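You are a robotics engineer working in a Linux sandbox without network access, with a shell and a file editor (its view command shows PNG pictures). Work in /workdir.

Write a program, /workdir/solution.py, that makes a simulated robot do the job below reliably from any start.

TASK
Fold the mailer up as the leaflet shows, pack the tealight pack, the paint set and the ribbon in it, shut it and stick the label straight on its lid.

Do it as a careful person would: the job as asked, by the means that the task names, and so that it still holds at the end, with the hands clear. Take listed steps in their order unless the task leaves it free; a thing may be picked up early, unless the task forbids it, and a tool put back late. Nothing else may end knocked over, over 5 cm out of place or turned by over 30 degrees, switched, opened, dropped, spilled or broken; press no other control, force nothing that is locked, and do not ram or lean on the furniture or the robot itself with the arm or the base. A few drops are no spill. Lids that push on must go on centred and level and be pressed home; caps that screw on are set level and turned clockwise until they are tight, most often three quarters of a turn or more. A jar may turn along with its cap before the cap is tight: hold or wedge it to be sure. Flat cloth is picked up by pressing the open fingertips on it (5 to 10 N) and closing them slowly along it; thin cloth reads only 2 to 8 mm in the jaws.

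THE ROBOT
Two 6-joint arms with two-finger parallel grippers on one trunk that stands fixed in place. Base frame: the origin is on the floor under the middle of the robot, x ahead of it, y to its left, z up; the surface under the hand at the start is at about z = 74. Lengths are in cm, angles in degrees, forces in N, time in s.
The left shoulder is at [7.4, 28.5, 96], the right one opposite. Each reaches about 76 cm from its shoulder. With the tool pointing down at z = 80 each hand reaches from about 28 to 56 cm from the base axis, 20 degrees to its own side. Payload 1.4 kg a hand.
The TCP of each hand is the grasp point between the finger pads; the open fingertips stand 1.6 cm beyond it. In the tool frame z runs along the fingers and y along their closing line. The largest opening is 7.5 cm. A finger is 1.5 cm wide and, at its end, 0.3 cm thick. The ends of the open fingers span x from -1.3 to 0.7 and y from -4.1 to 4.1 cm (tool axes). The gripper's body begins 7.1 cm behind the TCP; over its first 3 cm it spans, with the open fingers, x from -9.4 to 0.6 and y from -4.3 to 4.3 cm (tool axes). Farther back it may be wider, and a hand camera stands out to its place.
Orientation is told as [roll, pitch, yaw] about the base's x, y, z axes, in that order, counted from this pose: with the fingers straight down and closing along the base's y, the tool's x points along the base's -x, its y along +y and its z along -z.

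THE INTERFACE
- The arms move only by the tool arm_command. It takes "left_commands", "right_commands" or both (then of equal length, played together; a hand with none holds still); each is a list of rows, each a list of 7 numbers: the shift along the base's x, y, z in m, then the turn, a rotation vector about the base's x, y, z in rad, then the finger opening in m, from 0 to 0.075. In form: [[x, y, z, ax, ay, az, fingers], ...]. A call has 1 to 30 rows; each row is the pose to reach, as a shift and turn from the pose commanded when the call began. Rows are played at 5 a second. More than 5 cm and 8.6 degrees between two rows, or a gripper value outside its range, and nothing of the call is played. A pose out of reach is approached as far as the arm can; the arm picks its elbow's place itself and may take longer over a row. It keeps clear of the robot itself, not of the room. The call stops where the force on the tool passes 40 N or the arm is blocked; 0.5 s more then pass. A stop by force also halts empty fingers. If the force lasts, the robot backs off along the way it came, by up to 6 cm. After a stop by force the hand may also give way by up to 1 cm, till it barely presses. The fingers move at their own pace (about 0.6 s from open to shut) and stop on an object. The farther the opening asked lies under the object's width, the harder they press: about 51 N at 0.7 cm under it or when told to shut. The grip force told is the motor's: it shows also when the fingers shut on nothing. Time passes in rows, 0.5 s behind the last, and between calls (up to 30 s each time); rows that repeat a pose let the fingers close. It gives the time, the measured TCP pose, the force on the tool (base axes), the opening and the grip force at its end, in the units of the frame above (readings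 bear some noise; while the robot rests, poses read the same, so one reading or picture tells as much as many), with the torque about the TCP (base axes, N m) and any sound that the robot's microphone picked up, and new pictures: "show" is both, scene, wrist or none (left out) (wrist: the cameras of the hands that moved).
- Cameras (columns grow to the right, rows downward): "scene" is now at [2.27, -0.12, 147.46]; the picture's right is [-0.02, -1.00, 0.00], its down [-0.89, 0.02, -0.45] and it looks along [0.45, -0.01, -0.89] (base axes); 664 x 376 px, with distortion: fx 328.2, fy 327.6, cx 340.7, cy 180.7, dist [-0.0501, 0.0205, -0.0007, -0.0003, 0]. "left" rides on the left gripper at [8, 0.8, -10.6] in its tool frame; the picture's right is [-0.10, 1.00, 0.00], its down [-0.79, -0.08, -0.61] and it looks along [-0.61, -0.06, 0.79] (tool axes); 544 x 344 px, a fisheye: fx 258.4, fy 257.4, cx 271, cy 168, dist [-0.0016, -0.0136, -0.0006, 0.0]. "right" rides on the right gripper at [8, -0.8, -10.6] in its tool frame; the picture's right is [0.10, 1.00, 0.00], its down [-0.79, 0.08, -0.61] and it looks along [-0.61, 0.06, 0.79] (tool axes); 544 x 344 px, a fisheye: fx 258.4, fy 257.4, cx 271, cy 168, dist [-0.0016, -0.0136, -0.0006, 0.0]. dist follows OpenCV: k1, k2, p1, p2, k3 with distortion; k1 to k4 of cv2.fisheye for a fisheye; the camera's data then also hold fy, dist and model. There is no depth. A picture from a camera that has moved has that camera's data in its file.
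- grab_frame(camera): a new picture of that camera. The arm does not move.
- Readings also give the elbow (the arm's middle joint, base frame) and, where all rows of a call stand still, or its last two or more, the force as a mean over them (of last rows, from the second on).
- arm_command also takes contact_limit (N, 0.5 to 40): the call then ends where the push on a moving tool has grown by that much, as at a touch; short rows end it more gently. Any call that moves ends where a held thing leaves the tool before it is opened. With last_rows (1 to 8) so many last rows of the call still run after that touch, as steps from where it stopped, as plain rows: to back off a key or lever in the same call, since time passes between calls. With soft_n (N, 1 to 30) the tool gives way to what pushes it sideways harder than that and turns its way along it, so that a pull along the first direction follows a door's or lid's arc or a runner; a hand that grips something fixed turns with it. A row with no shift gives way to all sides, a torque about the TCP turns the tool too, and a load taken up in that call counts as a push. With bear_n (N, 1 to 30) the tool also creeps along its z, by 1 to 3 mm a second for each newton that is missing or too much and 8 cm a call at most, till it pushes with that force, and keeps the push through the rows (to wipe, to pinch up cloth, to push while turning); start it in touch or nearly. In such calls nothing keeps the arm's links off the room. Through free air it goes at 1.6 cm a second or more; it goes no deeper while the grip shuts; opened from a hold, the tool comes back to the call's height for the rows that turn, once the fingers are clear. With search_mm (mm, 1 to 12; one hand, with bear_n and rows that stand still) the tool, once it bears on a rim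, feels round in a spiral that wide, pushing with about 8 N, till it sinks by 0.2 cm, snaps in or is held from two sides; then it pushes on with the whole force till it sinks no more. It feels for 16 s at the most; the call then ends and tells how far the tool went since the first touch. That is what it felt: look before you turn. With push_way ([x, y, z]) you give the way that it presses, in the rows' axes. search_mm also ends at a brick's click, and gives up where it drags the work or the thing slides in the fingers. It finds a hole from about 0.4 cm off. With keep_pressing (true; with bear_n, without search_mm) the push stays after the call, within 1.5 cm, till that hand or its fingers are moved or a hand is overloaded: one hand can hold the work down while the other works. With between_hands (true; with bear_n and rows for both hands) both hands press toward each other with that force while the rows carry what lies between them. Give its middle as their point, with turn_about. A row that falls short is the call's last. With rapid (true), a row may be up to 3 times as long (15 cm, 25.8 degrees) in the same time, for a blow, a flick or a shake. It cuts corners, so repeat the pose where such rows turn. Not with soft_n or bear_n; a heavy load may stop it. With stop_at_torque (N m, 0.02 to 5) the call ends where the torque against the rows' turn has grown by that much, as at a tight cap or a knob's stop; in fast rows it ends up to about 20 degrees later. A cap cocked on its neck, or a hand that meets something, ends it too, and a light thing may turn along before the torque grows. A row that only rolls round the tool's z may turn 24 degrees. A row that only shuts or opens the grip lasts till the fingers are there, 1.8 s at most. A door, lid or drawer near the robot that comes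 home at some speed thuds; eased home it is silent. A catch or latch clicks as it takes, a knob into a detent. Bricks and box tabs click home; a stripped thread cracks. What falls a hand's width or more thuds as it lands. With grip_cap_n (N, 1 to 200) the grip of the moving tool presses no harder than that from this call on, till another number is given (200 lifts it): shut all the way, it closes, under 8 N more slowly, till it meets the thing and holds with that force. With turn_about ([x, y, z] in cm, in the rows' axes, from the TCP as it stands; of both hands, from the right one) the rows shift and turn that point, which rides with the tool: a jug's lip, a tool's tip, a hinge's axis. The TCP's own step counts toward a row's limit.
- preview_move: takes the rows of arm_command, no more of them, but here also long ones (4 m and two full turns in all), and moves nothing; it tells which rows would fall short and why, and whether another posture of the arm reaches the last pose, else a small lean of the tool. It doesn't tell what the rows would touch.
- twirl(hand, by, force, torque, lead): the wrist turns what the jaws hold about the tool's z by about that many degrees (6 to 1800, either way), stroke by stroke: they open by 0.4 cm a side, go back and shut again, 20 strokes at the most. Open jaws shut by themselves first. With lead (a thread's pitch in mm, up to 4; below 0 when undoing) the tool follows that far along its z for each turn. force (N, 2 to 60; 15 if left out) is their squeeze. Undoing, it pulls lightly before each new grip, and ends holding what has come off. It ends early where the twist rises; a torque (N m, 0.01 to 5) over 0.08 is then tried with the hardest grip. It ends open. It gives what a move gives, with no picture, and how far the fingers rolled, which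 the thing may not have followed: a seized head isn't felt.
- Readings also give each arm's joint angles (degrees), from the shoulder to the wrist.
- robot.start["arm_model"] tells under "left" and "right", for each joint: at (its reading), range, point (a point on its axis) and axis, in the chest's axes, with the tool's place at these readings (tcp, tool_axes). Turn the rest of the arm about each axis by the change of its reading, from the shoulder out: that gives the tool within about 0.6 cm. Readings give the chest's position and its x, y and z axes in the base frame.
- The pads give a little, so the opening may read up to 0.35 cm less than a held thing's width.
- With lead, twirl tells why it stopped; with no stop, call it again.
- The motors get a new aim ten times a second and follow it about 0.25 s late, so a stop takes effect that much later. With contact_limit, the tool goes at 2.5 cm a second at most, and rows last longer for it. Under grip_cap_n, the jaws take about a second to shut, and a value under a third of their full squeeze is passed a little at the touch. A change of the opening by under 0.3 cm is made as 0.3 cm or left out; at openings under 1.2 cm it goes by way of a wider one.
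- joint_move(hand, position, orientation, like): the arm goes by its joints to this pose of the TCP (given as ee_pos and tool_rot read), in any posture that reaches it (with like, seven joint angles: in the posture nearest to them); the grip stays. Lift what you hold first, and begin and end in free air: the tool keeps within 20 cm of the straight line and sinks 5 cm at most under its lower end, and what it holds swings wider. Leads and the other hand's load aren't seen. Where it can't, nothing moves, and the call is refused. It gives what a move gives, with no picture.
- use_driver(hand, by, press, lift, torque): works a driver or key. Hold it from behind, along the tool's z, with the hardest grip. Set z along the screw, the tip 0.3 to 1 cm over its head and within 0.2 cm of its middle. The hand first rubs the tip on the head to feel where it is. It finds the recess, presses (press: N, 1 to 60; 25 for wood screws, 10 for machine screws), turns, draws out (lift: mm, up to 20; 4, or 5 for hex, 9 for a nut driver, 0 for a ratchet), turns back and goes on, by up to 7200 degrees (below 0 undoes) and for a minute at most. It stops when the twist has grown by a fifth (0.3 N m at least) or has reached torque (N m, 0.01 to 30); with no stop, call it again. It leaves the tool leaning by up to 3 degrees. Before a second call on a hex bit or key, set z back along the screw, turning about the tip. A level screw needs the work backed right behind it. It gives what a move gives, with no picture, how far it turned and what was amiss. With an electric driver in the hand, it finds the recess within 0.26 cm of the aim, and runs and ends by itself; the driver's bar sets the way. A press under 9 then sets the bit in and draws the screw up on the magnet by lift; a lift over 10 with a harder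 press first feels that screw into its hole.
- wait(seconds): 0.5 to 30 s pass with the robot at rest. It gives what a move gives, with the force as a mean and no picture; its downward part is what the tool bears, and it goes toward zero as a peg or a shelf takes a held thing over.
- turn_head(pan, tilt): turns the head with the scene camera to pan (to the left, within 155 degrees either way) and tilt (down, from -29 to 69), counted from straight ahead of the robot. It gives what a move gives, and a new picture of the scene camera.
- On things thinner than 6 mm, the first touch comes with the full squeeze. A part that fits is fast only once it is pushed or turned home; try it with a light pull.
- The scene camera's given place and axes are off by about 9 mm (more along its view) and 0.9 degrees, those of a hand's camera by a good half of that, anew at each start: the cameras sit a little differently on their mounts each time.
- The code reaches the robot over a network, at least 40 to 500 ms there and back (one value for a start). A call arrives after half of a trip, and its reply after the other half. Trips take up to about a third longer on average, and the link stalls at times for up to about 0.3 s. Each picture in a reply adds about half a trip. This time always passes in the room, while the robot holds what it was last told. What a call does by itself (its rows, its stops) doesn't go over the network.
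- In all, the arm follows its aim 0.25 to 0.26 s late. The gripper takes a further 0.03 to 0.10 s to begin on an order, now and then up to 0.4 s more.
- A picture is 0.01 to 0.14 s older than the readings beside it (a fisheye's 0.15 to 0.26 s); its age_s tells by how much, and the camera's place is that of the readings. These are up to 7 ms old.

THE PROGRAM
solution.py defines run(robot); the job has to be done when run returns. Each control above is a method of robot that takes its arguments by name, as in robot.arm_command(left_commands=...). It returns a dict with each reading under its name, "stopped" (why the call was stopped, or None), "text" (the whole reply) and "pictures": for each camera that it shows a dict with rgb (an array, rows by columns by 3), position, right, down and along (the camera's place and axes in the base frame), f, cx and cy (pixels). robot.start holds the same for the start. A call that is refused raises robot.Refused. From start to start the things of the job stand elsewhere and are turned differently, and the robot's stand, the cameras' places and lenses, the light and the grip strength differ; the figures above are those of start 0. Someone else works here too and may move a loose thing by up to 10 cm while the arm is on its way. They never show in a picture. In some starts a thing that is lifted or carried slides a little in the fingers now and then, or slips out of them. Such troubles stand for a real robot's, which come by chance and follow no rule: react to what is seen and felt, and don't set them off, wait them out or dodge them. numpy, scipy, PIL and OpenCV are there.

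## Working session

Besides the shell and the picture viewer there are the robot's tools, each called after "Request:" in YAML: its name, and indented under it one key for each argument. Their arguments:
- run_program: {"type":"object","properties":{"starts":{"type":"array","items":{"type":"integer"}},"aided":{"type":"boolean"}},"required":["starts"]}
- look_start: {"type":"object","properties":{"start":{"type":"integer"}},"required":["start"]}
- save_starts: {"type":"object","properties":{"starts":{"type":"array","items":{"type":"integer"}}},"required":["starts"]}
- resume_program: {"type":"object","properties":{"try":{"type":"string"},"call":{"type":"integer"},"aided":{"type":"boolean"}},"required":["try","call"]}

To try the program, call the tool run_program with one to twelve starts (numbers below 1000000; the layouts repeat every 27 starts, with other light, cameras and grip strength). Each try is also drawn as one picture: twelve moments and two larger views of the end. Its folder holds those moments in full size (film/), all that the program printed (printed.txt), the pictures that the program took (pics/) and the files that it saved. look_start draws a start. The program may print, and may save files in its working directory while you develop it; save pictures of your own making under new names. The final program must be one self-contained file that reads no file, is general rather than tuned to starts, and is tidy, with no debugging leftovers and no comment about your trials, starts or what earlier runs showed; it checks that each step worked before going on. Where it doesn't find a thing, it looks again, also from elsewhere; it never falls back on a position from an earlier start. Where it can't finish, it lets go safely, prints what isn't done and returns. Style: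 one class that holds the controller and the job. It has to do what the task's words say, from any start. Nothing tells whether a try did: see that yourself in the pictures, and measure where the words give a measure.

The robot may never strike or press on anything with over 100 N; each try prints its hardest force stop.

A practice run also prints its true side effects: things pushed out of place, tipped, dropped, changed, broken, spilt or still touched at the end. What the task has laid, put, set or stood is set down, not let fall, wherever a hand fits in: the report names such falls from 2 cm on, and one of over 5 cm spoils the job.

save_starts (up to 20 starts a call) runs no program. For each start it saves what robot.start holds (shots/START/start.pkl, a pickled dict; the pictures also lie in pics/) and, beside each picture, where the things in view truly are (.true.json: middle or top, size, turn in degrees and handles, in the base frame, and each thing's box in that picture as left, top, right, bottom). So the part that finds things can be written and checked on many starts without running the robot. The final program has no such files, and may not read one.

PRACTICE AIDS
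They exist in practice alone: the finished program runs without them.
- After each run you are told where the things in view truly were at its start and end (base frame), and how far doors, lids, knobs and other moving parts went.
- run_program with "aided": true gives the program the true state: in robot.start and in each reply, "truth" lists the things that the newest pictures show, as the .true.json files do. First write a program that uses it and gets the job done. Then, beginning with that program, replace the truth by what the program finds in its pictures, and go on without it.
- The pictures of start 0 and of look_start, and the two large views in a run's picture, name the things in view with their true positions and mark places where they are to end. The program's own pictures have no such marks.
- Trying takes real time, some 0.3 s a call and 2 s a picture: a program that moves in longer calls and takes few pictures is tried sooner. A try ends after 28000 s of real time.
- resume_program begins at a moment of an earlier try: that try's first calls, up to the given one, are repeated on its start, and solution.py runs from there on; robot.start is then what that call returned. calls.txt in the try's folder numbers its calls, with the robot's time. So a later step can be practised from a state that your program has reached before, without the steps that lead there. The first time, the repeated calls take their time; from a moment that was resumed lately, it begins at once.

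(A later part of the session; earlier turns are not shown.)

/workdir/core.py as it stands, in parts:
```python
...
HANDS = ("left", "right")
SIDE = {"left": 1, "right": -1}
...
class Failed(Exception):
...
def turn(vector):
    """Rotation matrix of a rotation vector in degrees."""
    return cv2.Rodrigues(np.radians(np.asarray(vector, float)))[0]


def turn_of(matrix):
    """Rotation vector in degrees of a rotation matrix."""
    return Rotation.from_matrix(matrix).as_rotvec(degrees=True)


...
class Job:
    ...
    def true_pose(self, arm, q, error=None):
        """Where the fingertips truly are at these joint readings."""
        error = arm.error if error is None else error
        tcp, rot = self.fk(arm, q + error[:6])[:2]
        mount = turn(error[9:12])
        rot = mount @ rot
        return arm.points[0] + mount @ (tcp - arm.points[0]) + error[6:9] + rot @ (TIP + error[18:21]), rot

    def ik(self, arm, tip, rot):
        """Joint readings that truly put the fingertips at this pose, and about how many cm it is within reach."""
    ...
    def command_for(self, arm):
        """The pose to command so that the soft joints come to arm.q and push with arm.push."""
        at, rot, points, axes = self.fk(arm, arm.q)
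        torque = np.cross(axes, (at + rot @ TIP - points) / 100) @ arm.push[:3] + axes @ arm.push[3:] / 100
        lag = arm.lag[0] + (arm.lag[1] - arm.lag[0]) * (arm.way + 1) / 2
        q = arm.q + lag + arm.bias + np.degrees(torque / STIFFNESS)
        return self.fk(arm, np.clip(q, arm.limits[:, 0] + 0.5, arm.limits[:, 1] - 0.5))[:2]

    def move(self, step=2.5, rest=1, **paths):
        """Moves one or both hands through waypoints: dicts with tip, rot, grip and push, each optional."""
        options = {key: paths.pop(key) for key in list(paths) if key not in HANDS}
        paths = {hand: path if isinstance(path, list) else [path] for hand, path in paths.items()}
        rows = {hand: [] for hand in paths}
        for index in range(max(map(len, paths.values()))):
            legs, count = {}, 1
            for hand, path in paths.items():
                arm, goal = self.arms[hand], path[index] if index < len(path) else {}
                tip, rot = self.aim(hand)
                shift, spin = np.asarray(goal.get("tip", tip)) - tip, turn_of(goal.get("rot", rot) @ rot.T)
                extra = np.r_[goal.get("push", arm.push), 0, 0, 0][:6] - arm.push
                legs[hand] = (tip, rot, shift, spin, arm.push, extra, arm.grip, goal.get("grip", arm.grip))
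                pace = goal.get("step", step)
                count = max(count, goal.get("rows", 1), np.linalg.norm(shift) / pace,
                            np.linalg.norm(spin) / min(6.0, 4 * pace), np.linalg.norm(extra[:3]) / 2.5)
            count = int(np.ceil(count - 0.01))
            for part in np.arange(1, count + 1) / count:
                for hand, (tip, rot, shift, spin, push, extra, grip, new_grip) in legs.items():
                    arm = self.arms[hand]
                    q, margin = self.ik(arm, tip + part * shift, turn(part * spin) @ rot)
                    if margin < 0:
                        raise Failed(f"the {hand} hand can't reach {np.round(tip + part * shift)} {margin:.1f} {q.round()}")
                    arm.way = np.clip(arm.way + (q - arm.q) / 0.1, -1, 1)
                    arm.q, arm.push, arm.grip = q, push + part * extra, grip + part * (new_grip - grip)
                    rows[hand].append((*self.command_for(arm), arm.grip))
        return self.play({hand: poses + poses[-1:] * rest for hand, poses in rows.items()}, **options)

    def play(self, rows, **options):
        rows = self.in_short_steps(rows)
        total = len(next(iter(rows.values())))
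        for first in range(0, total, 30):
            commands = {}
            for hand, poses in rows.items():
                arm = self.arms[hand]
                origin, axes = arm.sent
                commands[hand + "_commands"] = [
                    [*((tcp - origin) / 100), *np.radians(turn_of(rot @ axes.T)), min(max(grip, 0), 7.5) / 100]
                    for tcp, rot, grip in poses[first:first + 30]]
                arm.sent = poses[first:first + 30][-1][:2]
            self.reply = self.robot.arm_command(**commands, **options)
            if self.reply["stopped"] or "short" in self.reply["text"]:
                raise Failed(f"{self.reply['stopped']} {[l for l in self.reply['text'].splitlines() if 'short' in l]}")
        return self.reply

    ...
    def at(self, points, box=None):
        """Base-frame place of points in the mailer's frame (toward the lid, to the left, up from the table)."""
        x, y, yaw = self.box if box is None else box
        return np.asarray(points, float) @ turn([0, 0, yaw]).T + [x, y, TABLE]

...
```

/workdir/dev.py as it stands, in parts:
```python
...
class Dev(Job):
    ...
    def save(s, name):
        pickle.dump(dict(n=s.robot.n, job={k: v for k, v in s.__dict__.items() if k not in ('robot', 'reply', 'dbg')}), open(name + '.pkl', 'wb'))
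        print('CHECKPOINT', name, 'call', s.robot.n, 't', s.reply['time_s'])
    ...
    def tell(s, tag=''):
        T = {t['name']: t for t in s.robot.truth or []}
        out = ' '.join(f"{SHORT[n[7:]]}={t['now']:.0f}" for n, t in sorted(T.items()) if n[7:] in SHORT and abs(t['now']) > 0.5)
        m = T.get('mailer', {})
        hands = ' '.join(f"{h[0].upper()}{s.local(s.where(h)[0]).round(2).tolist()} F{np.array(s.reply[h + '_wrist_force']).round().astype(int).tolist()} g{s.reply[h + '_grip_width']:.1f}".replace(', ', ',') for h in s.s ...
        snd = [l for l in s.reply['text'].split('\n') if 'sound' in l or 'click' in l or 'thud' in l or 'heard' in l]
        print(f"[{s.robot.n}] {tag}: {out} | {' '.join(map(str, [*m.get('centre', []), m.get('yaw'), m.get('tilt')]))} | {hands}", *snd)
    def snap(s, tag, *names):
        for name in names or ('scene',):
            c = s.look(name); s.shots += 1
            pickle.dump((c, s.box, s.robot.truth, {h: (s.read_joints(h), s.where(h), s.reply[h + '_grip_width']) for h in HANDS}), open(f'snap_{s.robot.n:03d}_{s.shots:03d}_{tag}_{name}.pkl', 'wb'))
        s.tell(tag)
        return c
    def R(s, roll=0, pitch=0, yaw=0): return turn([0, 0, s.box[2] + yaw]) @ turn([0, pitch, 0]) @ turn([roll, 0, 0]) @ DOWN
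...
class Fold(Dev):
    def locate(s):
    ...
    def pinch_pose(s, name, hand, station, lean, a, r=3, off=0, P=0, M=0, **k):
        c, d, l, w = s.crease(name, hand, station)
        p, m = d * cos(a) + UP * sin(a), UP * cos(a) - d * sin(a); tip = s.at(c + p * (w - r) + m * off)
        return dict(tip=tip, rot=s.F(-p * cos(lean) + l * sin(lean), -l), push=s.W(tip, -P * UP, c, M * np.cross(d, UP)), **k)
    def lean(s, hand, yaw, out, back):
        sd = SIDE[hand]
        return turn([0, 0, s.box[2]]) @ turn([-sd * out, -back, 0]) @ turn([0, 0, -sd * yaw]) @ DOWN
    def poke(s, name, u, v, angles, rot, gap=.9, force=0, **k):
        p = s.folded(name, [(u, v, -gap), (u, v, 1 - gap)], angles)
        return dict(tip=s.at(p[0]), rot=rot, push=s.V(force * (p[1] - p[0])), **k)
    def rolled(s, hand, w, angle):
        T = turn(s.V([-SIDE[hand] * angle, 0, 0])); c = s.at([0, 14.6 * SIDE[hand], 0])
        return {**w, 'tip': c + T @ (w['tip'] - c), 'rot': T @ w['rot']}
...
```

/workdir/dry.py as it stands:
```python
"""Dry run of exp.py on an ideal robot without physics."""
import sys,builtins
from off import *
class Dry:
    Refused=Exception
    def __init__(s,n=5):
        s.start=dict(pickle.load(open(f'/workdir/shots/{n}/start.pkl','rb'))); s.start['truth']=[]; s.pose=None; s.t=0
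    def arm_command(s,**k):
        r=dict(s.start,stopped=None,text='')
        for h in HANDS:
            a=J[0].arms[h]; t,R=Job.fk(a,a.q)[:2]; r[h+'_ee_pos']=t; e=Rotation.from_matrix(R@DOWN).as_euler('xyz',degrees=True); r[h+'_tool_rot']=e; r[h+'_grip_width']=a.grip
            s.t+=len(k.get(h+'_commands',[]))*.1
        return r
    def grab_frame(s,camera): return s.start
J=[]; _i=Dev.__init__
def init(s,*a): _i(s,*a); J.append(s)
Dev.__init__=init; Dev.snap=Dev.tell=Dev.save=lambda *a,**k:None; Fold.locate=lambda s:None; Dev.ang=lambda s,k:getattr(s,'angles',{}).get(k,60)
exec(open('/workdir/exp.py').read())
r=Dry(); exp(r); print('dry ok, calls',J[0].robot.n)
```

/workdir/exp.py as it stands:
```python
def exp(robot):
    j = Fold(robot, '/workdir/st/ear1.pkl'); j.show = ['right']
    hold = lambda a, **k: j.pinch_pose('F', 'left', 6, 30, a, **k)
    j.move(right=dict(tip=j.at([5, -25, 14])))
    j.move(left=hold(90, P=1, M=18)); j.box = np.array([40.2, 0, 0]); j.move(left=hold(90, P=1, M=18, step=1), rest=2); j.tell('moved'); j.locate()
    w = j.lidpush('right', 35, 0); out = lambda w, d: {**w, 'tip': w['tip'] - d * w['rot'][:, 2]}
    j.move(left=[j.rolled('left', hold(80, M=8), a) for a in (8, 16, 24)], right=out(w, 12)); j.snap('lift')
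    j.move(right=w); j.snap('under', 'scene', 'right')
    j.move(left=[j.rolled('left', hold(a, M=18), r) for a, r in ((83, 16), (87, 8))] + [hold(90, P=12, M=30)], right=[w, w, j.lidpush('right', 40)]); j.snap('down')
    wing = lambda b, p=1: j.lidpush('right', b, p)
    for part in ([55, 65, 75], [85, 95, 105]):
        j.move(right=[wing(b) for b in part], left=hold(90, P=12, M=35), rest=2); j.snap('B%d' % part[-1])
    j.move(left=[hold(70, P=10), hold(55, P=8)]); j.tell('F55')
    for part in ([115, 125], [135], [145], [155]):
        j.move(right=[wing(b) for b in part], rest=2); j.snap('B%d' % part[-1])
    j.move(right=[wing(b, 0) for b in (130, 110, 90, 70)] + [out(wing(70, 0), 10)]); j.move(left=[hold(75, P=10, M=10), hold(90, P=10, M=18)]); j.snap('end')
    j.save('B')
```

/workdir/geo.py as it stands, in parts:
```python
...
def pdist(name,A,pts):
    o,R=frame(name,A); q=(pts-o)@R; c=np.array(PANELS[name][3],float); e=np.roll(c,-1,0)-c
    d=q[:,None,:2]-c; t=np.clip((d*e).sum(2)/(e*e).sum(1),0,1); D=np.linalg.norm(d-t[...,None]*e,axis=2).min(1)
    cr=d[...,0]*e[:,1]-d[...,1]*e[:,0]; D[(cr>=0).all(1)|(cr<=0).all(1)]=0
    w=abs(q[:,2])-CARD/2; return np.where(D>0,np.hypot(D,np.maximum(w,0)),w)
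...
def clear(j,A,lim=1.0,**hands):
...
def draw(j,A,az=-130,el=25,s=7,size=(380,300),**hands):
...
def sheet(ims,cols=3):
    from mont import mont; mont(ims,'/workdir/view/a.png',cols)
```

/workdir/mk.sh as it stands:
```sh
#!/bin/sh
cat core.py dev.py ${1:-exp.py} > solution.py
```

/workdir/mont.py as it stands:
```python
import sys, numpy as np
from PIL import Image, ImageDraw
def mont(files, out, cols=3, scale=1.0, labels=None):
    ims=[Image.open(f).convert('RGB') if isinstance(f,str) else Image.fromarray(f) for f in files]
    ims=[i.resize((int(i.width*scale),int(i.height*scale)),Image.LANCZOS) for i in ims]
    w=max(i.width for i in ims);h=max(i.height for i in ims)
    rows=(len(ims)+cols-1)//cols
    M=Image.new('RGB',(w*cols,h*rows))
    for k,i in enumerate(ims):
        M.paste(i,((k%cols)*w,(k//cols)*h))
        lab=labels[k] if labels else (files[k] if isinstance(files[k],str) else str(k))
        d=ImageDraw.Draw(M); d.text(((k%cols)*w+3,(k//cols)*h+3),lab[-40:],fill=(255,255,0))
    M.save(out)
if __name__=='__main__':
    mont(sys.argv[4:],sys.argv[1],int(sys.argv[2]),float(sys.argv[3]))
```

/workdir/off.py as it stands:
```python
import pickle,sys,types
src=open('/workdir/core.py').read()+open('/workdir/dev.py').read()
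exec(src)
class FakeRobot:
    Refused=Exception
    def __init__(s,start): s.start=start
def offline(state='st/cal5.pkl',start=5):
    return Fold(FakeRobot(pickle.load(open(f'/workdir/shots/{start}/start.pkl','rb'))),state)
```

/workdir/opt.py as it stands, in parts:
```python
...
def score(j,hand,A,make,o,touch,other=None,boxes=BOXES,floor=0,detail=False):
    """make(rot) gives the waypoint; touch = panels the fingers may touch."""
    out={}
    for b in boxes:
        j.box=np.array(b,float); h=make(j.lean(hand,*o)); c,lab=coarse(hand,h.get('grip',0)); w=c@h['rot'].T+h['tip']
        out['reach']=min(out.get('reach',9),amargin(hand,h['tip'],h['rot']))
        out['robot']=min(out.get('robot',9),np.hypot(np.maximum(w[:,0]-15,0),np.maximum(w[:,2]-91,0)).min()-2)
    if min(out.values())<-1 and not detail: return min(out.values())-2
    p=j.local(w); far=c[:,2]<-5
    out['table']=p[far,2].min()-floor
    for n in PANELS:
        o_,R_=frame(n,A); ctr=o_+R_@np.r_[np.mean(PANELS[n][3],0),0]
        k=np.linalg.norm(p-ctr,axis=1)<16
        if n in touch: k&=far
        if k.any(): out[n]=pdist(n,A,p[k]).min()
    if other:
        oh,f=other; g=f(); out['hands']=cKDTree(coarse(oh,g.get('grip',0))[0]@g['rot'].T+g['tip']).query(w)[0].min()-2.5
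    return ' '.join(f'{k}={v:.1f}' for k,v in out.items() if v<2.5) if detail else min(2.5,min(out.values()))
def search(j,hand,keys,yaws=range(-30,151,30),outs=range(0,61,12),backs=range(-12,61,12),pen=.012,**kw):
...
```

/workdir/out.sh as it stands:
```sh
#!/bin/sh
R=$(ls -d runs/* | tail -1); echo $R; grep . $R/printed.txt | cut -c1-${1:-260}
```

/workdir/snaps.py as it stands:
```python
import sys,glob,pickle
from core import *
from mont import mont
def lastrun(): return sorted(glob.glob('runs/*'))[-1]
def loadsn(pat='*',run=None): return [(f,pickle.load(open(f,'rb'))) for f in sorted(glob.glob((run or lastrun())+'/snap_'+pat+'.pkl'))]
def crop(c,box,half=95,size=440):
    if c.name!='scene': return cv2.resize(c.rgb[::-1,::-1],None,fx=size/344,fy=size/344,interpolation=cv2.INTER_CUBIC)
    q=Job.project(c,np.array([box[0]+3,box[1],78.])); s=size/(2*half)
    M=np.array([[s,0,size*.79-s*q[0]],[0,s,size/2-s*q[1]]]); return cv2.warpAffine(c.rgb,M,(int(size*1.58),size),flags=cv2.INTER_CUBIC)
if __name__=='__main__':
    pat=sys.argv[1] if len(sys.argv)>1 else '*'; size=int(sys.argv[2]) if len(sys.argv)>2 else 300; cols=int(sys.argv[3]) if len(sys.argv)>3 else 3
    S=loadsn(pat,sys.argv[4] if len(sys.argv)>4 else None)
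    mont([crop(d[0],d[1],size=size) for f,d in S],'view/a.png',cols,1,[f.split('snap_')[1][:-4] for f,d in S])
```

```bash
cd /workdir; python3 - <<'EOF'
s=open('core.py').read()
a=s.index('    def move(self'); b=s.index('    def play(')
s=s[:a]+'''    def leg(self, arm, goal, step):
        """The rows that a waypoint needs, and the joint readings along the way to it."""
        tip, rot = self.true_pose(arm, arm.q)
        shift, spin = np.asarray(goal.get("tip", tip)) - tip, turn_of(goal.get("rot", rot) @ rot.T)
        pace, first = goal.get("step", step), arm.q

        def straight(part):
            q, margin = self.ik(arm, tip + part * shift, turn(part * spin) @ rot)
            if margin < 0:
                raise Failed(f"the {arm.hand} hand can't reach {np.round(tip + part * shift)} {margin:.1f} {q.round()}")
            return q

        last = straight(1)
        rows = max(goal.get("rows", 1), np.linalg.norm(shift) / pace, np.linalg.norm(spin) / min(6.0, 4 * pace))
        if goal.get("free"):
            return max(rows, abs(last - first).max() / 7), lambda part: first + part * (last - first)
        return rows, straight

    def move(self, step=2.5, rest=1, **paths):
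        """Moves one or both hands through waypoints: dicts with tip, rot, grip and push, each optional."""
        options = {key: paths.pop(key) for key in list(paths) if key not in HANDS}
        paths = {hand: path if isinstance(path, list) else [path] for hand, path in paths.items()}
        rows = {hand: [] for hand in paths}
        for index in range(max(map(len, paths.values()))):
            legs, count = {}, 1
            for hand, path in paths.items():
                arm, goal = self.arms[hand], path[index] if index < len(path) else {}
                needed, joints = self.leg(arm, goal, step)
                extra = np.r_[goal.get("push", arm.push), 0, 0, 0][:6] - arm.push
                legs[hand] = joints, arm.push, extra, arm.grip, goal.get("grip", arm.grip) - arm.grip
                count = max(count, needed, np.linalg.norm(extra[:3]) / 2.5)
            count = int(np.ceil(count - 0.01))
            for part in np.arange(1, count + 1) / count:
                for hand, (joints, push, extra, grip, wider) in legs.items():
                    arm, q = self.arms[hand], joints(part)
                    arm.way = np.clip(arm.way + (q - arm.q) / 0.1, -1, 1)
                    arm.q, arm.push, arm.grip = q, push + part * extra, grip + part * wider
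                    rows[hand].append((*self.command_for(arm), arm.grip))
        return self.play({hand: poses + poses[-1:] * rest for hand, poses in rows.items()}, **options)

'''+s[b:]
open('core.py','w').write(s)
EOF
sed -i "s/right=out(w, 12))/right={**out(w, 12), 'free': 1})/" exp.py; python3 dry.py 2>&1 | tail -4; ./mk.sh
```

```text
dry ok, calls 109
```

Request:
resume_program:
  try: "024_start5"
  call: 94
  aided: true

```text
start 5: the program ran to its end; ended at 286 s after 26 calls; force stops 0; side effects: parcel front is still touched; picture: runs/028_start5/film.png
truly, at the start (base frame, cm): mailer middle [42.6, -3.6, 74.1], turned -86.0 degrees; tealight pack middle [42.2, -40.5, 75.9], turned -73.0 degrees; mailer inside top [43.0, -3.6, 74.3], turned -86.0 degrees; paint set middle [50.9, -38.3, 75.9], turned -80.0 degrees; ribbon middle [59.6, -36.1, 75.8], turned -76.0 degrees; label middle [54.5, 31.0, 81.5], turned -90.0 degrees; mailer left front ear middle [33.0, 7.7, 74.1], turned to -0.0 degrees (shut 90.0, open 0.0); mailer front wall middle [33.8, -4.3, 74.1], turned to -0.0 degrees (shut 90.0, open 0.0); mailer left outer wall middle [41.6, 9.4, 74.1], turned to -0.0 degrees (shut 90.0, open 0.0); mailer left wall top middle [41.3, 12.8, 74.1], turned to 0.0 degrees (shut 90.0, open 0.0); mailer left inner wall middle [41.0, 16.3, 74.1], turned to 0.0 degrees (shut 90.0, open 0.0); mailer left back ear middle [50.3, 9.0, 74.1], turned to 0.0 degrees (shut 90.0, open 0.0); mailer right front ear middle [34.9, -16.2, 74.1], turned to -0.0 degrees (shut 90.0, open 0.0); mailer back wall middle [51.4, -2.9, 74.1], turned to -0.0 degrees (shut 90.0, open 0.0); mailer right outer wall middle [43.6, -16.6, 74.1], turned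 to -0.0 degrees (shut 90.0, open 0.0); mailer right wall top middle [43.8, -20.0, 74.1], turned to 0.0 degrees (shut 90.0, open 0.0)
truly, at the end (base frame, cm): mailer middle [41.5, -0.3, 74.1], turned -92.0 degrees; tealight pack middle [42.2, -40.5, 75.9], turned -73.0 degrees; mailer inside top [41.9, -0.3, 74.3], turned -92.0 degrees; paint set middle [50.9, -38.3, 75.9], turned -80.0 degrees; ribbon middle [59.6, -36.1, 75.8], turned -76.0 degrees; label middle [54.5, 31.0, 81.5], turned -90.0 degrees; mailer left front ear middle [36.2, 11.8, 77.2], turned to 1.0 degrees (shut 90.0, open 0.0); mailer front wall middle [35.8, -0.1, 77.3], turned to 88.8 degrees (shut 90.0, open 0.0); mailer right lid wing middle [48.8, -11.6, 85.8], turned to 8.5 degrees (shut 90.0, open 0.0); mailer left outer wall middle [41.9, 12.7, 74.2], turned to 0.7 degrees (shut 90.0, open 0.0); mailer right back ear middle [47.5, -12.5, 77.1], turned to -2.7 degrees (shut 90.0, open 0.0); mailer left wall top middle [42.0, 16.2, 74.2], turned to 1.2 degrees (shut 90.0, open 0.0); mailer left back ear middle [48.2, 11.5, 77.1], turned to -1.1 degrees (shut 90.0, open 0.0); mailer back wall middle [47.8, -0.5, 77.3], turned to 79.0 degrees (shut 90.0, open 0.0); mailer left inner wall middle [42.2, 19.6, 74.4], turned to 1.3 degrees (shut 90.0, open 0.0); mailer right inner wall middle [40.9, -20.2, 74.6], turned to 0.4 degrees (shut 90.0, open 0.0)
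truly, parts that move: mailer left front ear turns from 90 (shut) to 0 (open) degrees: -0 at the start, -0 to 1.1 on the way, 1 at the end; mailer front wall turns from 90 (shut) to 0 (open) degrees: -0 at the start, -0 to 92.5 on the way, 88.8 at the end; mailer left outer wall turns from 90 (shut) to 0 (open) degrees: -0 at the start, -0 to 2.6 on the way, 0.7 at the end; mailer left wall top turns from 90 (shut) to 0 (open) degrees: 0 at the start, 0 to 12.4 on the way, 1.2 at the end; mailer left inner wall turns from 90 (shut) to 0 (open) degrees: 0 at the start, 0 to 6.6 on the way, 1.3 at the end; mailer left back ear turns from 90 (shut) to 0 (open) degrees: 0 at the start, -1.1 to 0.3 on the way, -1.1 at the end; mailer right front ear turns from 90 (shut) to 0 (open) degrees: -0 at the start, -0 to 91.7 on the way, 91.6 at the end; mailer back wall turns from 90 (shut) to 0 (open) degrees: -0 at the start, -0.3 to 141.8 on the way, 79 at the end
```

```bash
cd /workdir; ./out.sh; python3 snaps.py '*' 250 4
```

```text
runs/028_start5
[97] moved: F=89 rfe=92 | 40.9 -0.4 74.2 -90.0 0 | R[10.34,-27.84,14.2] F[-2,0,0] g0.0
[99] lift: F=81 li=6 lo=3 lt=12 | 41.5 1.0 79.9 -90.0 21 | R[12.1,-18.12,8.43] F[-1,0,1] g0.0
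[102] under: F=81 li=7 lo=2 lt=12 | 41.5 1.0 79.9 -90.0 21 | R[13.85,-6.92,4.65] F[-3,0,1] g0.0
[104] down: B=21 F=92 lo=2 lt=1 rbe=6 rw=24 ro=29 rt=6 | 42.2 -0.1 74.8 -89.0 4 | R[13.5,-7.45,3.99] F[0,-2,-6] g0.0
[106] B75: B=56 F=92 lo=2 lt=1 L=-8 rbe=-5 rw=22 ro=32 rt=6 | 41.7 -0.3 74.7 -91.0 4 | R[9.83,-8.18,6.67] F[6,-3,-6] g0.0
[108] B105: B=87 F=92 lo=2 L=-11 rbe=-11 rfe=92 rw=17 ro=10 | 41.3 -0.5 74.8 -92.0 4 | R[6.04,-8.15,7.54] F[7,-6,-4] g0.0
[109] F55: B=81 F=65 lfe=1 lo=2 L=-12 rbe=-9 rfe=92 rw=16 ro=9 | 40.7 0.1 75.2 -91.0 10 | R[5.53,-7.68,8.26] F[6,-6,0] g0.0
[111] B125: B=129 F=62 lfe=1 lw=1 L=1 rbe=-7 rfe=92 rw=8 ro=5 | 40.9 -0.2 74.9 -92.0 7 | R[1.18,-6.21,6.14] F[1,1,1] g0.0
[113] B135: B=137 F=59 lfe=1 lw=1 L=-2 rbe=-7 rfe=92 rw=8 ro=5 | 40.9 -0.2 74.5 -92.0 4 | R[0.78,-6.25,5.04] F[4,0,2] g0.0
[115] B145: B=140 F=55 lfe=1 lw=1 L=-1 rbe=-8 rfe=92 rw=8 ro=6 | 41.0 -0.2 74.1 -92.0 0 | R[0.91,-6.29,4.35] F[5,-1,4] g0.0
[117] B155: B=142 F=55 lfe=1 lw=1 L=-4 rbe=-11 rfe=92 rw=8 ro=9 | 41.0 -0.2 74.1 -92.0 0 | R[0.83,-6.31,4.06] F[4,-2,9] g0.0
[120] end: B=79 F=89 lbe=-1 lfe=1 li=1 lo=1 lt=1 rbe=-3 rw=8 | 41.5 -0.3 74.1 -92.0 0 | R[9.36,-16.33,12.2] F[-1,0,0] g0.0
CHECKPOINT B call 120 t 285.2
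```

View /workdir/view/a.png

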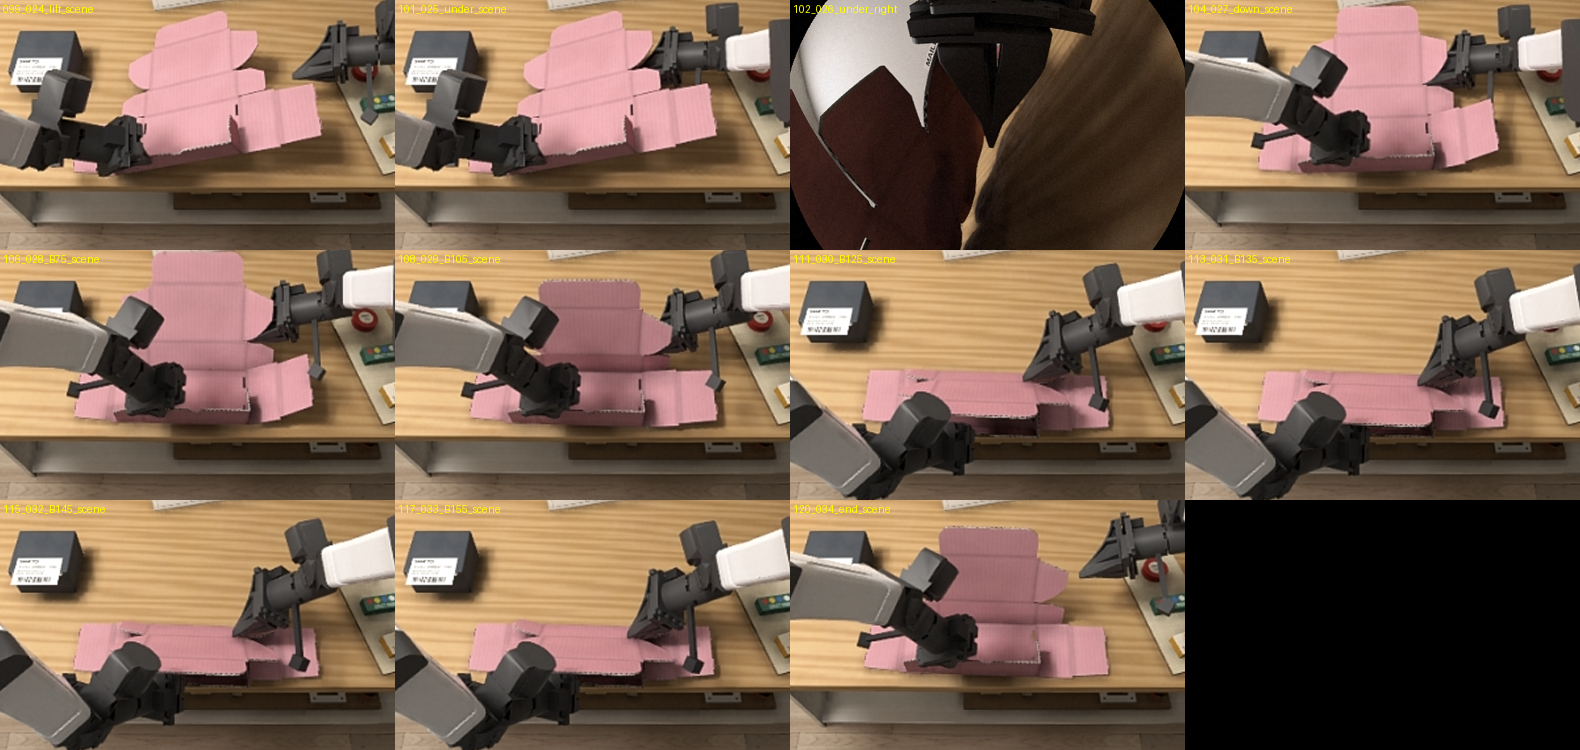

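```bash
cd /workdir; cp runs/028_start5/B.pkl st/; cat >> dev.py <<'EOF'
    def roller(s, hand, o, ti, out, back=22, g=0, r=4, gap=.4, f=1, u=-.5):
        sd = SIDE[hand]; p = hand[0]; R = s.lean(hand, 0, out, back)
        w = s.poke(p + 'i', u, sd * (16.83 + r), {p + 'o': o, p + 't': ti / 2, p + 'i': ti / 2}, R, gap=gap, force=f, grip=g)
        w['tip'] = w['tip'] + sd * R[:, 1] * (g / 2)
        return w
EOF
cat > t1.py <<'EOF'
from opt import *
j=offline(); j.box=np.array([41,0,0.]); ims=[]
for o,ti,out,g,gap in ((20,12,50,0,1),(45,25,45,0,.8),(70,40,35,0,.6),(88,55,25,2,.4),(90,80,20,6,.3),(90,105,15,5.5,.3),(90,130,10,4,.3),(90,155,5,2.6,.2),(90,180,0,1,.15)):
    A={'F':90,'rfe':90,'B':79,'rbe':90,'ro':o,'rt':ti/2,'ri':ti/2,'rw':8}; H=dict(left=j.pinch_pose('F','left',6,30,90,grip=.3),right=j.roller('right',o,ti,out,g=g,gap=gap))
    print(o,ti,clear(j,A,1.5,**H).split('|',1)[1]); ims.append(draw(j,A,az=180,el=8,s=9,**H))
sheet(ims)
EOF
python3 t1.py
```

```text
20 12  Rm8 ri:f+=-0.1 ri:f-=0.5 | hands=24.5
45 25  Rm10 ri:f+=0.4 ri:f-=0.8 | hands=19.7
70 40  Rm13 ri:f+=0.2 ri:f-=0.4 | hands=13.8
88 55  Rm14 ri:f+=-0.0 ri:f-=0.5 | hands=9.5
90 80  Rm14 ro:f-=1.1 rt:f-=1.3 ri:f+=-0.1 | hands=7.8
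90 105  Rm15 rfe:f-=1.0 ro:f-=0.6 rt:f-=1.1 ri:f+=-0.1 | hands=6.4
90 130  Rm15 rfe:f-=0.3 rbe:f-=0.9 ro:f-=-0.1 rt:f-=0.4 ri:f+=-0.0 ri:f-=1.0 | hands=5.5
90 155  Rm15 rfe:f-=0.3 rbe:f-=0.7 ro:f-=-0.1 rt:f-=0.3 ri:f+=-0.0 ri:f-=0.9 | hands=5.3
90 180  Rm16 rfe:f+=0.3 rfe:f-=0.4 rbe:f+=0.5 rbe:f-=0.5 ro:f+=0.7 ro:f-=0.0 rt:f+=0.1 rt:f-=0.2 ri:f+=0.0 ri:f-=0.7 | hands=5.3
```

```bash
cd /workdir; cat > exp.py <<'EOF'
def exp(robot):
    j = Fold(robot, '/workdir/st/B.pkl'); j.show = ['right']; j.locate()
    j.box = np.array([41.3, -.3, -1.5])
    hold = lambda a, **k: j.pinch_pose('F', 'left', 6, 30, a, **k)
    out = lambda w, d: {**w, 'tip': w['tip'] - d * w['rot'][:, 2], 'push': [0, 0, 0]}
    def ear(e, f=0, r=3):
        I = lambda *v: np.interp(e, [60, 100, 170], v)
        return j.poke('rbe', 5.62 + r, -9.45 - 3.5, {'B': 80, 'rbe': e}, j.lean('right', 120, I(48, 38, 36), I(22, 15, 22)), force=f)
    j.move(right=[{**out(ear(-25), 9), 'free': 1}, ear(-25)]); j.snap('before')
    for part in (range(0, 91, 15), range(105, 151, 15), [170]):
        j.move(right=[ear(e, 1 + e / 120) for e in part], rest=2); j.tell('ear%d' % part[-1])
    j.move(right=[ear(135), ear(100), ear(75), out(ear(75), 10)]); j.snap('ear', 'scene', 'right')
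    j.locate(); j.save('ears')
    w = j.roller('right', 20, 12, 50, gap=1, f=0)
    j.move(left=[j.rolled('left', hold(82, M=8), a) for a in (8, 16)], right=[{**out(w, 10), 'tip': j.at([-3, -30, 16]), 'free': 1}, out(w, 7)]); j.snap('lift')
    j.move(right=w); j.snap('under', 'scene', 'right')
    j.move(left=[j.rolled('left', hold(86, M=15), 8), hold(90, P=12, M=20)]); j.snap('down')
    for o, ti, ou, g, gap, f in ((45, 25, 45, 0, .8, .8), (70, 40, 35, 0, .6, 1.2), (88, 55, 25, 2, .4, 1.6), (90, 80, 20, 6, .3, 2), (90, 105, 15, 5.8, .3, 2), (90, 130, 10, 4.2, .3, 1), (90, 155, 5, 2.6, .2, 0), (90, 180, 0, 0, .15, 0)):
        j.move(right=j.roller('right', o, ti, ou, g=g, gap=gap, f=f, step=1.5) if 0 else {**j.roller('right', o, ti, ou, g=g, gap=gap, f=f), 'step': 1.2}, rest=2); j.snap('r%d_%d' % (o, ti))
    print(j.reply['text'][-600:])
    j.save('squeezed')
    j.move(right=dict(grip=4), rest=3); j.snap('open', 'right'); j.move(right=out({**j.roller('right', 90, 180, 0), 'grip': 4}, 10)); j.snap('end', 'scene', 'right', 'left')
EOF
python3 dry.py 2>&1 | tail -2; ./mk.sh
```

```text
dry ok, calls 138
```

Request:
resume_program:
  try: "028_start5"
  call: 120
  aided: true

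```text
start 5: the program ran to its end; ended at 339 s after 37 calls; force stops 0; side effects: parcel front is still touched; picture: runs/029_start5/film.png
truly, at the start (base frame, cm): mailer middle [42.6, -3.6, 74.1], turned -86.0 degrees; tealight pack middle [42.2, -40.5, 75.9], turned -73.0 degrees; mailer inside top [43.0, -3.6, 74.3], turned -86.0 degrees; paint set middle [50.9, -38.3, 75.9], turned -80.0 degrees; ribbon middle [59.6, -36.1, 75.8], turned -76.0 degrees; label middle [54.5, 31.0, 81.5], turned -90.0 degrees; mailer left front ear middle [33.0, 7.7, 74.1], turned to -0.0 degrees (shut 90.0, open 0.0); mailer front wall middle [33.8, -4.3, 74.1], turned to -0.0 degrees (shut 90.0, open 0.0); mailer left outer wall middle [41.6, 9.4, 74.1], turned to -0.0 degrees (shut 90.0, open 0.0); mailer left wall top middle [41.3, 12.8, 74.1], turned to 0.0 degrees (shut 90.0, open 0.0); mailer left inner wall middle [41.0, 16.3, 74.1], turned to 0.0 degrees (shut 90.0, open 0.0); mailer left back ear middle [50.3, 9.0, 74.1], turned to 0.0 degrees (shut 90.0, open 0.0); mailer right front ear middle [34.9, -16.2, 74.1], turned to -0.0 degrees (shut 90.0, open 0.0); mailer back wall middle [51.4, -2.9, 74.1], turned to -0.0 degrees (shut 90.0, open 0.0); mailer right outer wall middle [43.6, -16.6, 74.1], turned to -0.0 degrees (shut 90.0, open 0.0); mailer right wall top middle [43.8, -20.0, 74.1], turned to 0.0 degrees (shut 90.0, open 0.0)
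truly, at the end (base frame, cm): mailer middle [41.7, 1.5, 74.1], turned -89.0 degrees; tealight pack middle [42.2, -40.5, 75.9], turned -73.0 degrees; mailer inside top [42.1, 1.5, 74.3], turned -89.0 degrees; paint set middle [50.9, -38.3, 75.9], turned -80.0 degrees; ribbon middle [59.6, -36.1, 75.8], turned -76.0 degrees; label middle [54.5, 31.0, 81.5], turned -90.0 degrees; mailer left front ear middle [35.9, 13.3, 77.2], turned to 1.0 degrees (shut 90.0, open 0.0); mailer front wall middle [36.2, 1.3, 77.3], turned to 91.2 degrees (shut 90.0, open 0.0); mailer right inner wall middle [42.0, -10.0, 81.6], turned to 60.0 degrees (shut 90.0, open 0.0); mailer left outer wall middle [41.4, 14.5, 74.2], turned to 0.8 degrees (shut 90.0, open 0.0); mailer right wall top middle [42.1, -12.4, 79.4], turned to 31.0 degrees (shut 90.0, open 0.0); mailer right front ear middle [38.9, -8.0, 77.1], turned to 91.7 degrees (shut 90.0, open 0.0); mailer right outer wall middle [42.0, -10.4, 76.6], turned to 50.6 degrees (shut 90.0, open 0.0); mailer left wall top middle [41.3, 17.9, 74.2], turned to 1.3 degrees (shut 90.0, open 0.0); mailer right back ear middle [47.0, -8.9, 77.9], turned to 66.8 degrees (shut 90.0, open 0.0); mailer left back ear middle [48.5, 13.6, 76.8], turned to -1.0 degrees (shut 90.0, open 0.0)
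truly, parts that move: mailer left front ear turns from 90 (shut) to 0 (open) degrees: -0 at the start, -0 to 1.1 on the way, 1 at the end; mailer front wall turns from 90 (shut) to 0 (open) degrees: -0 at the start, -0 to 92.5 on the way, 91.2 at the end; mailer left outer wall turns from 90 (shut) to 0 (open) degrees: -0 at the start, -0 to 2.6 on the way, 0.8 at the end; mailer left wall top turns from 90 (shut) to 0 (open) degrees: 0 at the start, 0 to 12.4 on the way, 1.3 at the end; mailer left inner wall turns from 90 (shut) to 0 (open) degrees: 0 at the start, 0 to 6.6 on the way, 3.4 at the end; mailer left back ear turns from 90 (shut) to 0 (open) degrees: 0 at the start, -1.1 to 0.3 on the way, -1 at the end; mailer right front ear turns from 90 (shut) to 0 (open) degrees: -0 at the start, -0 to 91.7 on the way, 91.7 at the end; mailer back wall turns from 90 (shut) to 0 (open) degrees: -0 at the start, -0.3 to 141.8 on the way, 62.9 at the end
```

```bash
cd /workdir; ./out.sh; python3 snaps.py '*' 250 4
```

```text
runs/029_start5
[122] before: F=89 lfe=1 lo=1 lt=1 rbe=-6 rfe=92 rw=8 ro=8 | 41.5 -0.2 74.1 -91.0 0 | R[9.74,-13.15,3.66] F[0,-4,2] g0.0
[123] ear90: F=90 lfe=1 lo=1 lt=1 rbe=23 rfe=92 rw=8 | 41.5 0.1 74.1 -90.0 0 | R[5.01,-12.23,4.53] F[1,-7,1] g0.0
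[124] ear150: B=69 F=90 lfe=1 rbe=115 rfe=92 rw=8 ro=7 | 41.6 0.6 74.1 -89.0 0 | R[4.41,-7.04,4.16] F[0,-2,0] g0.0
[125] ear170: B=62 F=90 lfe=1 lt=1 rbe=127 rfe=92 rw=8 ro=7 | 41.6 0.6 74.1 -89.0 0 | R[5.72,-6.6,4.12] F[-1,-1,0] g0.0
[128] ear: F=91 lbe=-1 lfe=1 lt=1 rbe=66 rfe=92 ro=7 | 41.6 0.6 74.1 -89.0 0 | R[0.22,-17.99,10.53] F[1,0,0] g0.0
CHECKPOINT ears call 128 t 301.3
[130] lift: B=62 F=83 lbe=-1 lfe=1 li=3 lo=2 lt=10 ro=7 | 41.9 1.2 78.3 -88.0 16 | R[-2.75,-25.74,7.95] F[0,-1,0] g0.0
[133] under: B=62 F=83 lbe=-1 lfe=1 li=3 lo=2 lt=10 ro=7 | 41.9 1.2 78.3 -88.0 16 | R[-0.41,-20.51,4.2] F[-1,0,0] g0.0
[135] down: F=91 lbe=-1 lfe=1 lo=1 lt=1 rbe=66 rfe=92 ri=2 ro=20 rt=3 | 41.7 1.5 74.1 -89.0 0 | R[-0.42,-20.53,4.15] F[0,-1,1] g0.0
[137] r45_25: F=91 lbe=-1 lfe=1 lo=1 lt=1 rbe=66 rfe=92 ri=7 ro=41 rt=8 | 41.7 1.5 74.2 -89.0 0 | R[-0.3,-16.86,8.57] F[0,-1,-2] g0.0
[139] r70_40: F=91 lfe=1 lo=1 lt=1 rbe=80 rfe=92 ri=6 rw=8 ro=72 rt=7 | 41.7 1.5 74.2 -89.0 0 | R[-0.53,-11.26,10.52] F[0,-1,-1] g0.0
[141] r88_55: F=91 lfe=1 lo=1 lt=1 rbe=91 rfe=92 ri=13 rw=8 ro=90 rt=16 | 41.7 1.5 74.1 -89.0 0 | R[-0.41,-8.14,9.45] F[-2,-3,1] g2.0
[143] r90_80: F=91 lfe=1 lo=1 lt=1 rbe=96 rfe=92 ri=14 rw=8 ro=90 rt=50 | 41.7 1.5 74.1 -89.0 0 | R[-0.18,-8.06,7.49] F[-2,-1,2] g6.0
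[145] r90_105: F=91 lfe=1 lo=1 lt=1 rbe=96 rfe=92 ri=32 rw=8 ro=89 rt=61 | 41.7 1.5 74.1 -89.0 0 | R[-0.2,-7.77,6.02] F[-2,0,4] g5.7
[147] r90_130: B=62 F=91 lfe=1 lo=1 lt=1 rbe=88 rfe=92 ri=74 ro=87 rt=47 | 41.7 1.5 74.1 -89.0 0 | R[-0.01,-7.3,4.88] F[-1,0,2] g4.2
[149] r90_155: B=62 F=91 lfe=1 lo=1 lt=1 rbe=90 rfe=92 ri=102 ro=89 rt=35 | 41.7 1.5 74.1 -89.0 0 | R[-0.02,-7.46,4.62] F[-4,-2,8] g2.8
[151] r90_180: B=63 F=91 lfe=1 lo=1 lt=1 rbe=90 rfe=92 ri=113 ro=90 rt=30 | 41.8 1.5 74.1 -89.0 0 | R[-0.03,-7.6,4.52] F[-4,-3,9] g2.3
[31.3, 26.3, 0.0, 119.9, 16.0, 63.5, -57.7]
left_elbow: [17.7, 22.91, 119.7]
right_ee_pos: [41.19, -7.25, 80.09]
right_tool_rot: [7.5, -21.1, -3.1]
right_wrist_force: [-3.9, -3.1, 9.2]
right_mean force: [-3.9, -3.37, 9.94]
right_torque: [0.51, 0.08, 0.22]
right_grip_width: 2.26
right_grip_force: 56.0
right_joint angles: [31.9, 31.6, 0.0, 107.4, 19.3, 95.6, 32.5]
right_elbow: [19.42, -21.6, 118.49]
right joints allow a turn about the tool's z of: [80.0, -160.0]
chest position: [-0.02, 0.01, 95.99]
chest axes: [[1.0, 0.0, 0.0004], [0.0, 1.0, 0.0], [-0.0004, 0.0, 1.0]]
head pan, tilt: [0.0, 59.9]
CHECKPOINT squeezed call 151 t 332.5
[153] open: B=63 F=91 lfe=1 lo=1 lt=1 rbe=89 rfe=92 ri=101 ro=89 rt=33 | 41.8 1.5 74.1 -89.0 0 | R[0.47,-7.25,3.96] F[-1,1,4] g4.0
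[157] end: F=91 lbe=-1 lfe=1 lo=1 lt=1 rbe=67 rfe=92 ri=60 ro=51 rt=31 | 41.7 1.5 74.1 -89.0 0 | R[-4.17,-8.72,11.48] F[0,0,-1] g4.0
```

View /workdir/view/a.png

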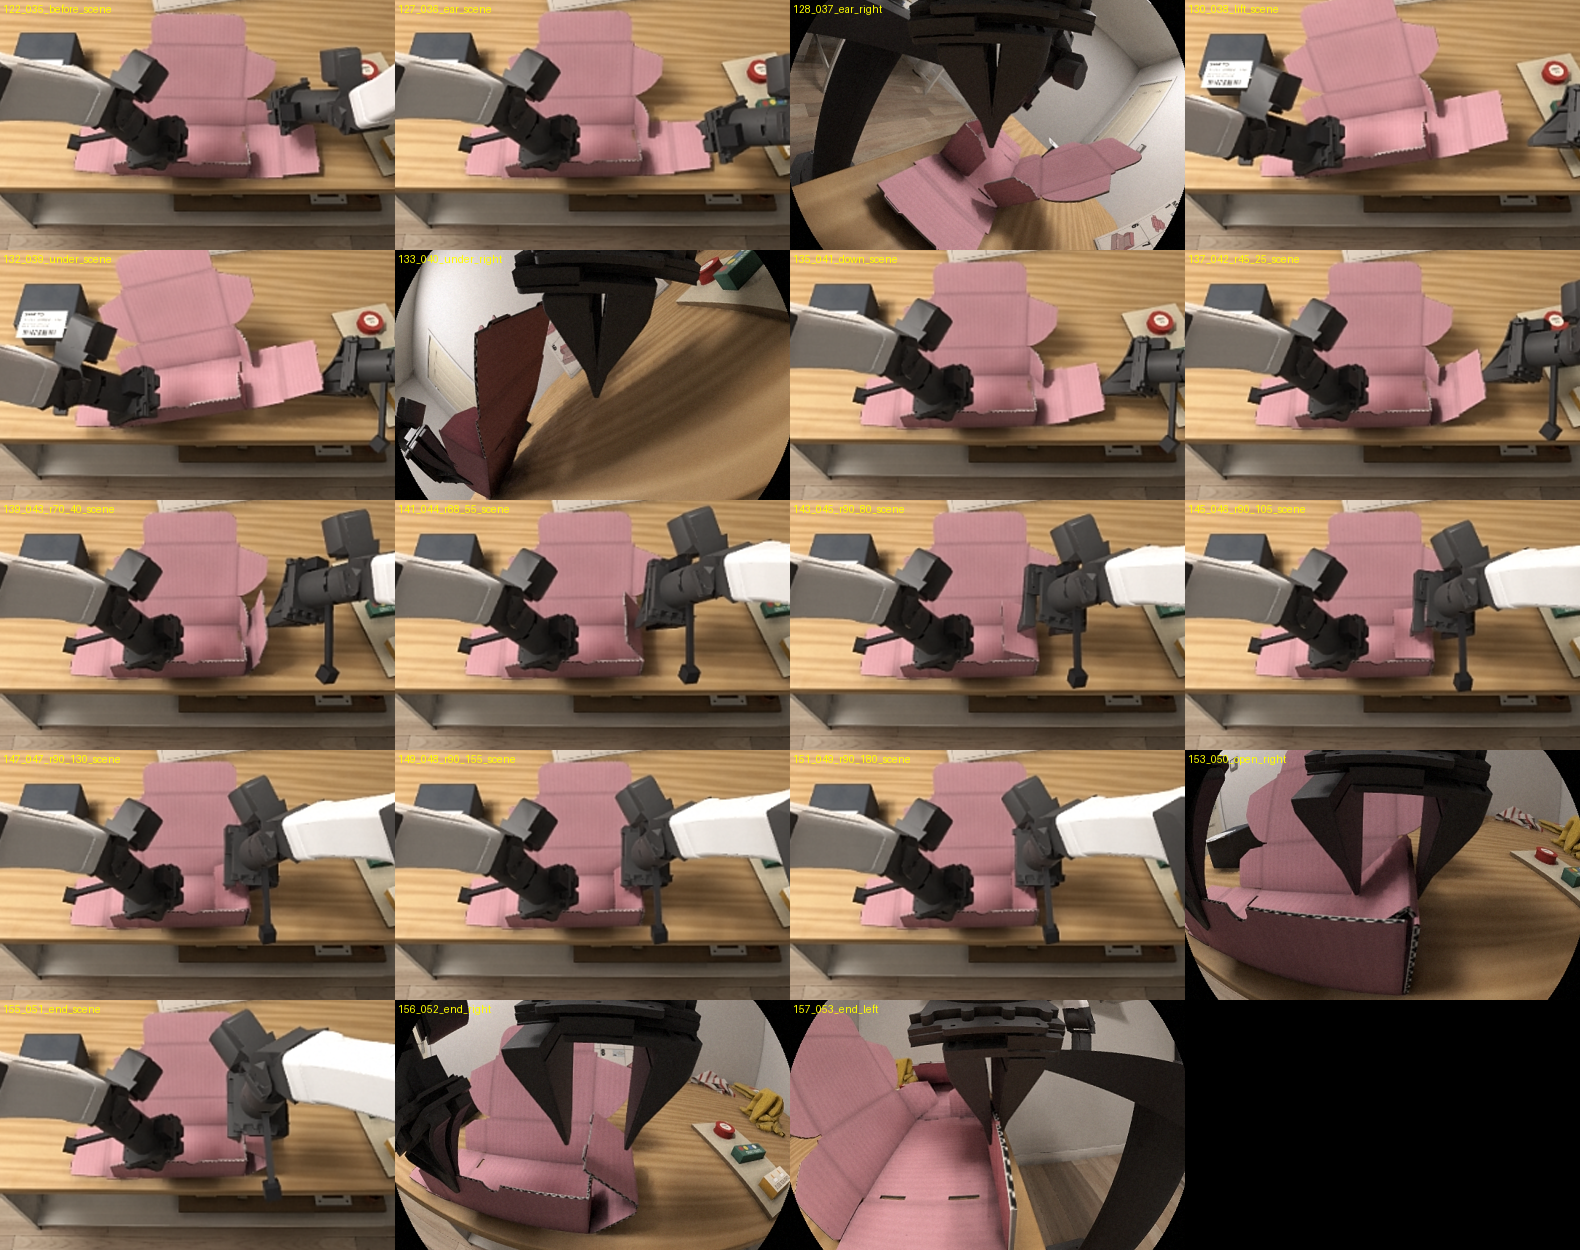

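```bash
cd /workdir; cat >> dev.py <<'EOF'
    def earpush(s, hand, e, B, o, g=0, f=0, r=3.2, n=3.5, gap=.7):
        sd = SIDE[hand]; R = s.lean(hand, *o)
        w = s.poke(hand[0] + 'be', 5.62 + r, sd * (9.45 + n), {'B': B, hand[0] + 'be': e}, R, gap=gap, force=f, grip=g)
        w['tip'] = w['tip'] + sd * R[:, 1] * (g / 2)
        return w
EOF
cat > t1.py <<'EOF'
from opt import *
j=offline()
hold=lambda a,v=6,l=30: ('left',lambda: j.pinch_pose('F','left',v,l,a,grip=.3))
K=[]
for e,g,gap in ((-15,0,.7),(30,0,.7),(60,3,.7),(90,6,.5),(120,5,.4),(145,3.4,.3),(172,1,.2)):
    A={'F':90,'rfe':92,'B':80,'rbe':e,'rw':8,'ro':8}
    K.append((e,A,lambda R,e=e,g=g,gap=gap: (lambda w:{**w,'tip':w['tip']-R[:,1]*g/2})(j.poke('rbe',5.62+3.4,-12.95,{'B':80,'rbe':e},R,gap=gap,grip=g)),['rbe','B'],hold(90)))
search(j,'right',K,yaws=range(-15,121,15),outs=range(24,67,6),backs=range(-8,41,8),floor=1)
search(j,'right',K[3:],yaws=range(75,121,15),outs=range(24,67,6),backs=range(-8,41,8),floor=1)
search(j,'right',K,yaws=[90],outs=range(24,67,4),backs=range(-8,41,4),floor=1)
EOF
python3 t1.py
```

```text
-15 [-15, 42, 40] table=2.5 ri=2.3
30 [-15, 42, 40] 
60 [15, 24, 40] rw=2.3 ro=2.1 rt=2.3
90 [15, 24, 40] rfe=1.4 ro=1.5 rt=1.5 ri=1.7
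120 [15, 24, 40] rfe=1.4 rw=1.5 ro=2.1
145 [0, 36, 40] table=1.5 base=1.5 L=2.0 rfe=1.9 rw=1.0 ro=1.5
172 [75, 36, 40] F=1.6 L=0.7 rfe=1.9 rw=1.3 ri=1.8
90 [120, 54, 40] reach=2.5 F=1.0 L=1.4 rfe=0.6 rw=0.6
120 [120, 54, 32] F=1.5 L=0.4 rfe=0.6 rw=0.8
145 [120, 42, 40] F=1.0 L=0.5 rfe=0.7 rw=1.6
172 [120, 54, 32] F=1.0 L=0.8 rfe=0.9 rw=0.9
-15 [90, 44, 40] table=1.2 rw=1.2
30 [90, 40, 40] 
60 [90, 48, 40] table=1.8 rw=1.8
90 [90, 56, 0] table=1.3 L=2.4 rw=0.4 ri=2.1
120 [90, 56, -4] table=1.0 L=1.0 T=2.0 rw=0.0 ri=0.9
145 [90, 36, 40] F=1.3 L=0.0 rfe=1.3 rw=0.3
172 [90, 36, 36] F=1.1 L=0.9 rfe=1.4 rw=1.1
```

```bash
cd /workdir; python3 - <<'EOF'
s=open('opt.py').read()
s=s.replace("""        if n in touch: k&=far
        if k.any(): out[n]=pdist(n,A,p[k]).min()""","""        if n+'!' in touch:
            k&=c[:,2]<-1.5; out[n]=(pdist(n,A,p[k])/np.minimum(-c[k,2],7)).min()*7; continue
        if n in touch: k&=far
        if k.any(): out[n]=pdist(n,A,p[k]).min()""")
open('opt.py','w').write(s)
EOF
cat > t1.py <<'EOF'
from opt import *
j=offline()
hold=lambda a,v=6,l=30: ('left',lambda: j.pinch_pose('F','left',v,l,a,grip=.3))
K=[]
for e,r,gap in ((-10,3.4,1.2),(30,3,.8),(60,2.6,.7),(90,2.2,.6),(115,2,.6),(140,2,.6),(160,2,.6)):
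    A={'F':90,'rfe':92,'B':80,'rbe':e,'rw':8,'ro':3}
    K.append((e,A,lambda R,e=e,r=r,gap=gap: j.poke('rbe',5.62+r,-9.45-3.8,{'B':80,'rbe':e},R,gap=gap,grip=0),['rbe!' if e>50 else 'rbe'],hold(90)))
search(j,'right',K,yaws=range(-15,136,15),outs=range(12,61,8),backs=range(-8,51,8),floor=1,pen=.02)
EOF
python3 t1.py
```

```text
-10 [120, 44, 32] rw=2.2
30 [120, 44, 32] 
60 [120, 44, 32] F=2.5 rfe=2.4 rbe=2.5
90 [105, 52, 16] table=1.5 rfe=1.5 rbe=1.8
115 [120, 36, 8] base=2.5 rfe=1.5 rbe=1.4 rw=2.1
140 [120, 36, 8] base=2.3 B=2.4 L=1.5 rfe=1.7 rw=1.5
160 [120, 36, 16] base=2.2 F=2.1 B=1.4 L=2.1 rfe=1.7 rw=2.0
```

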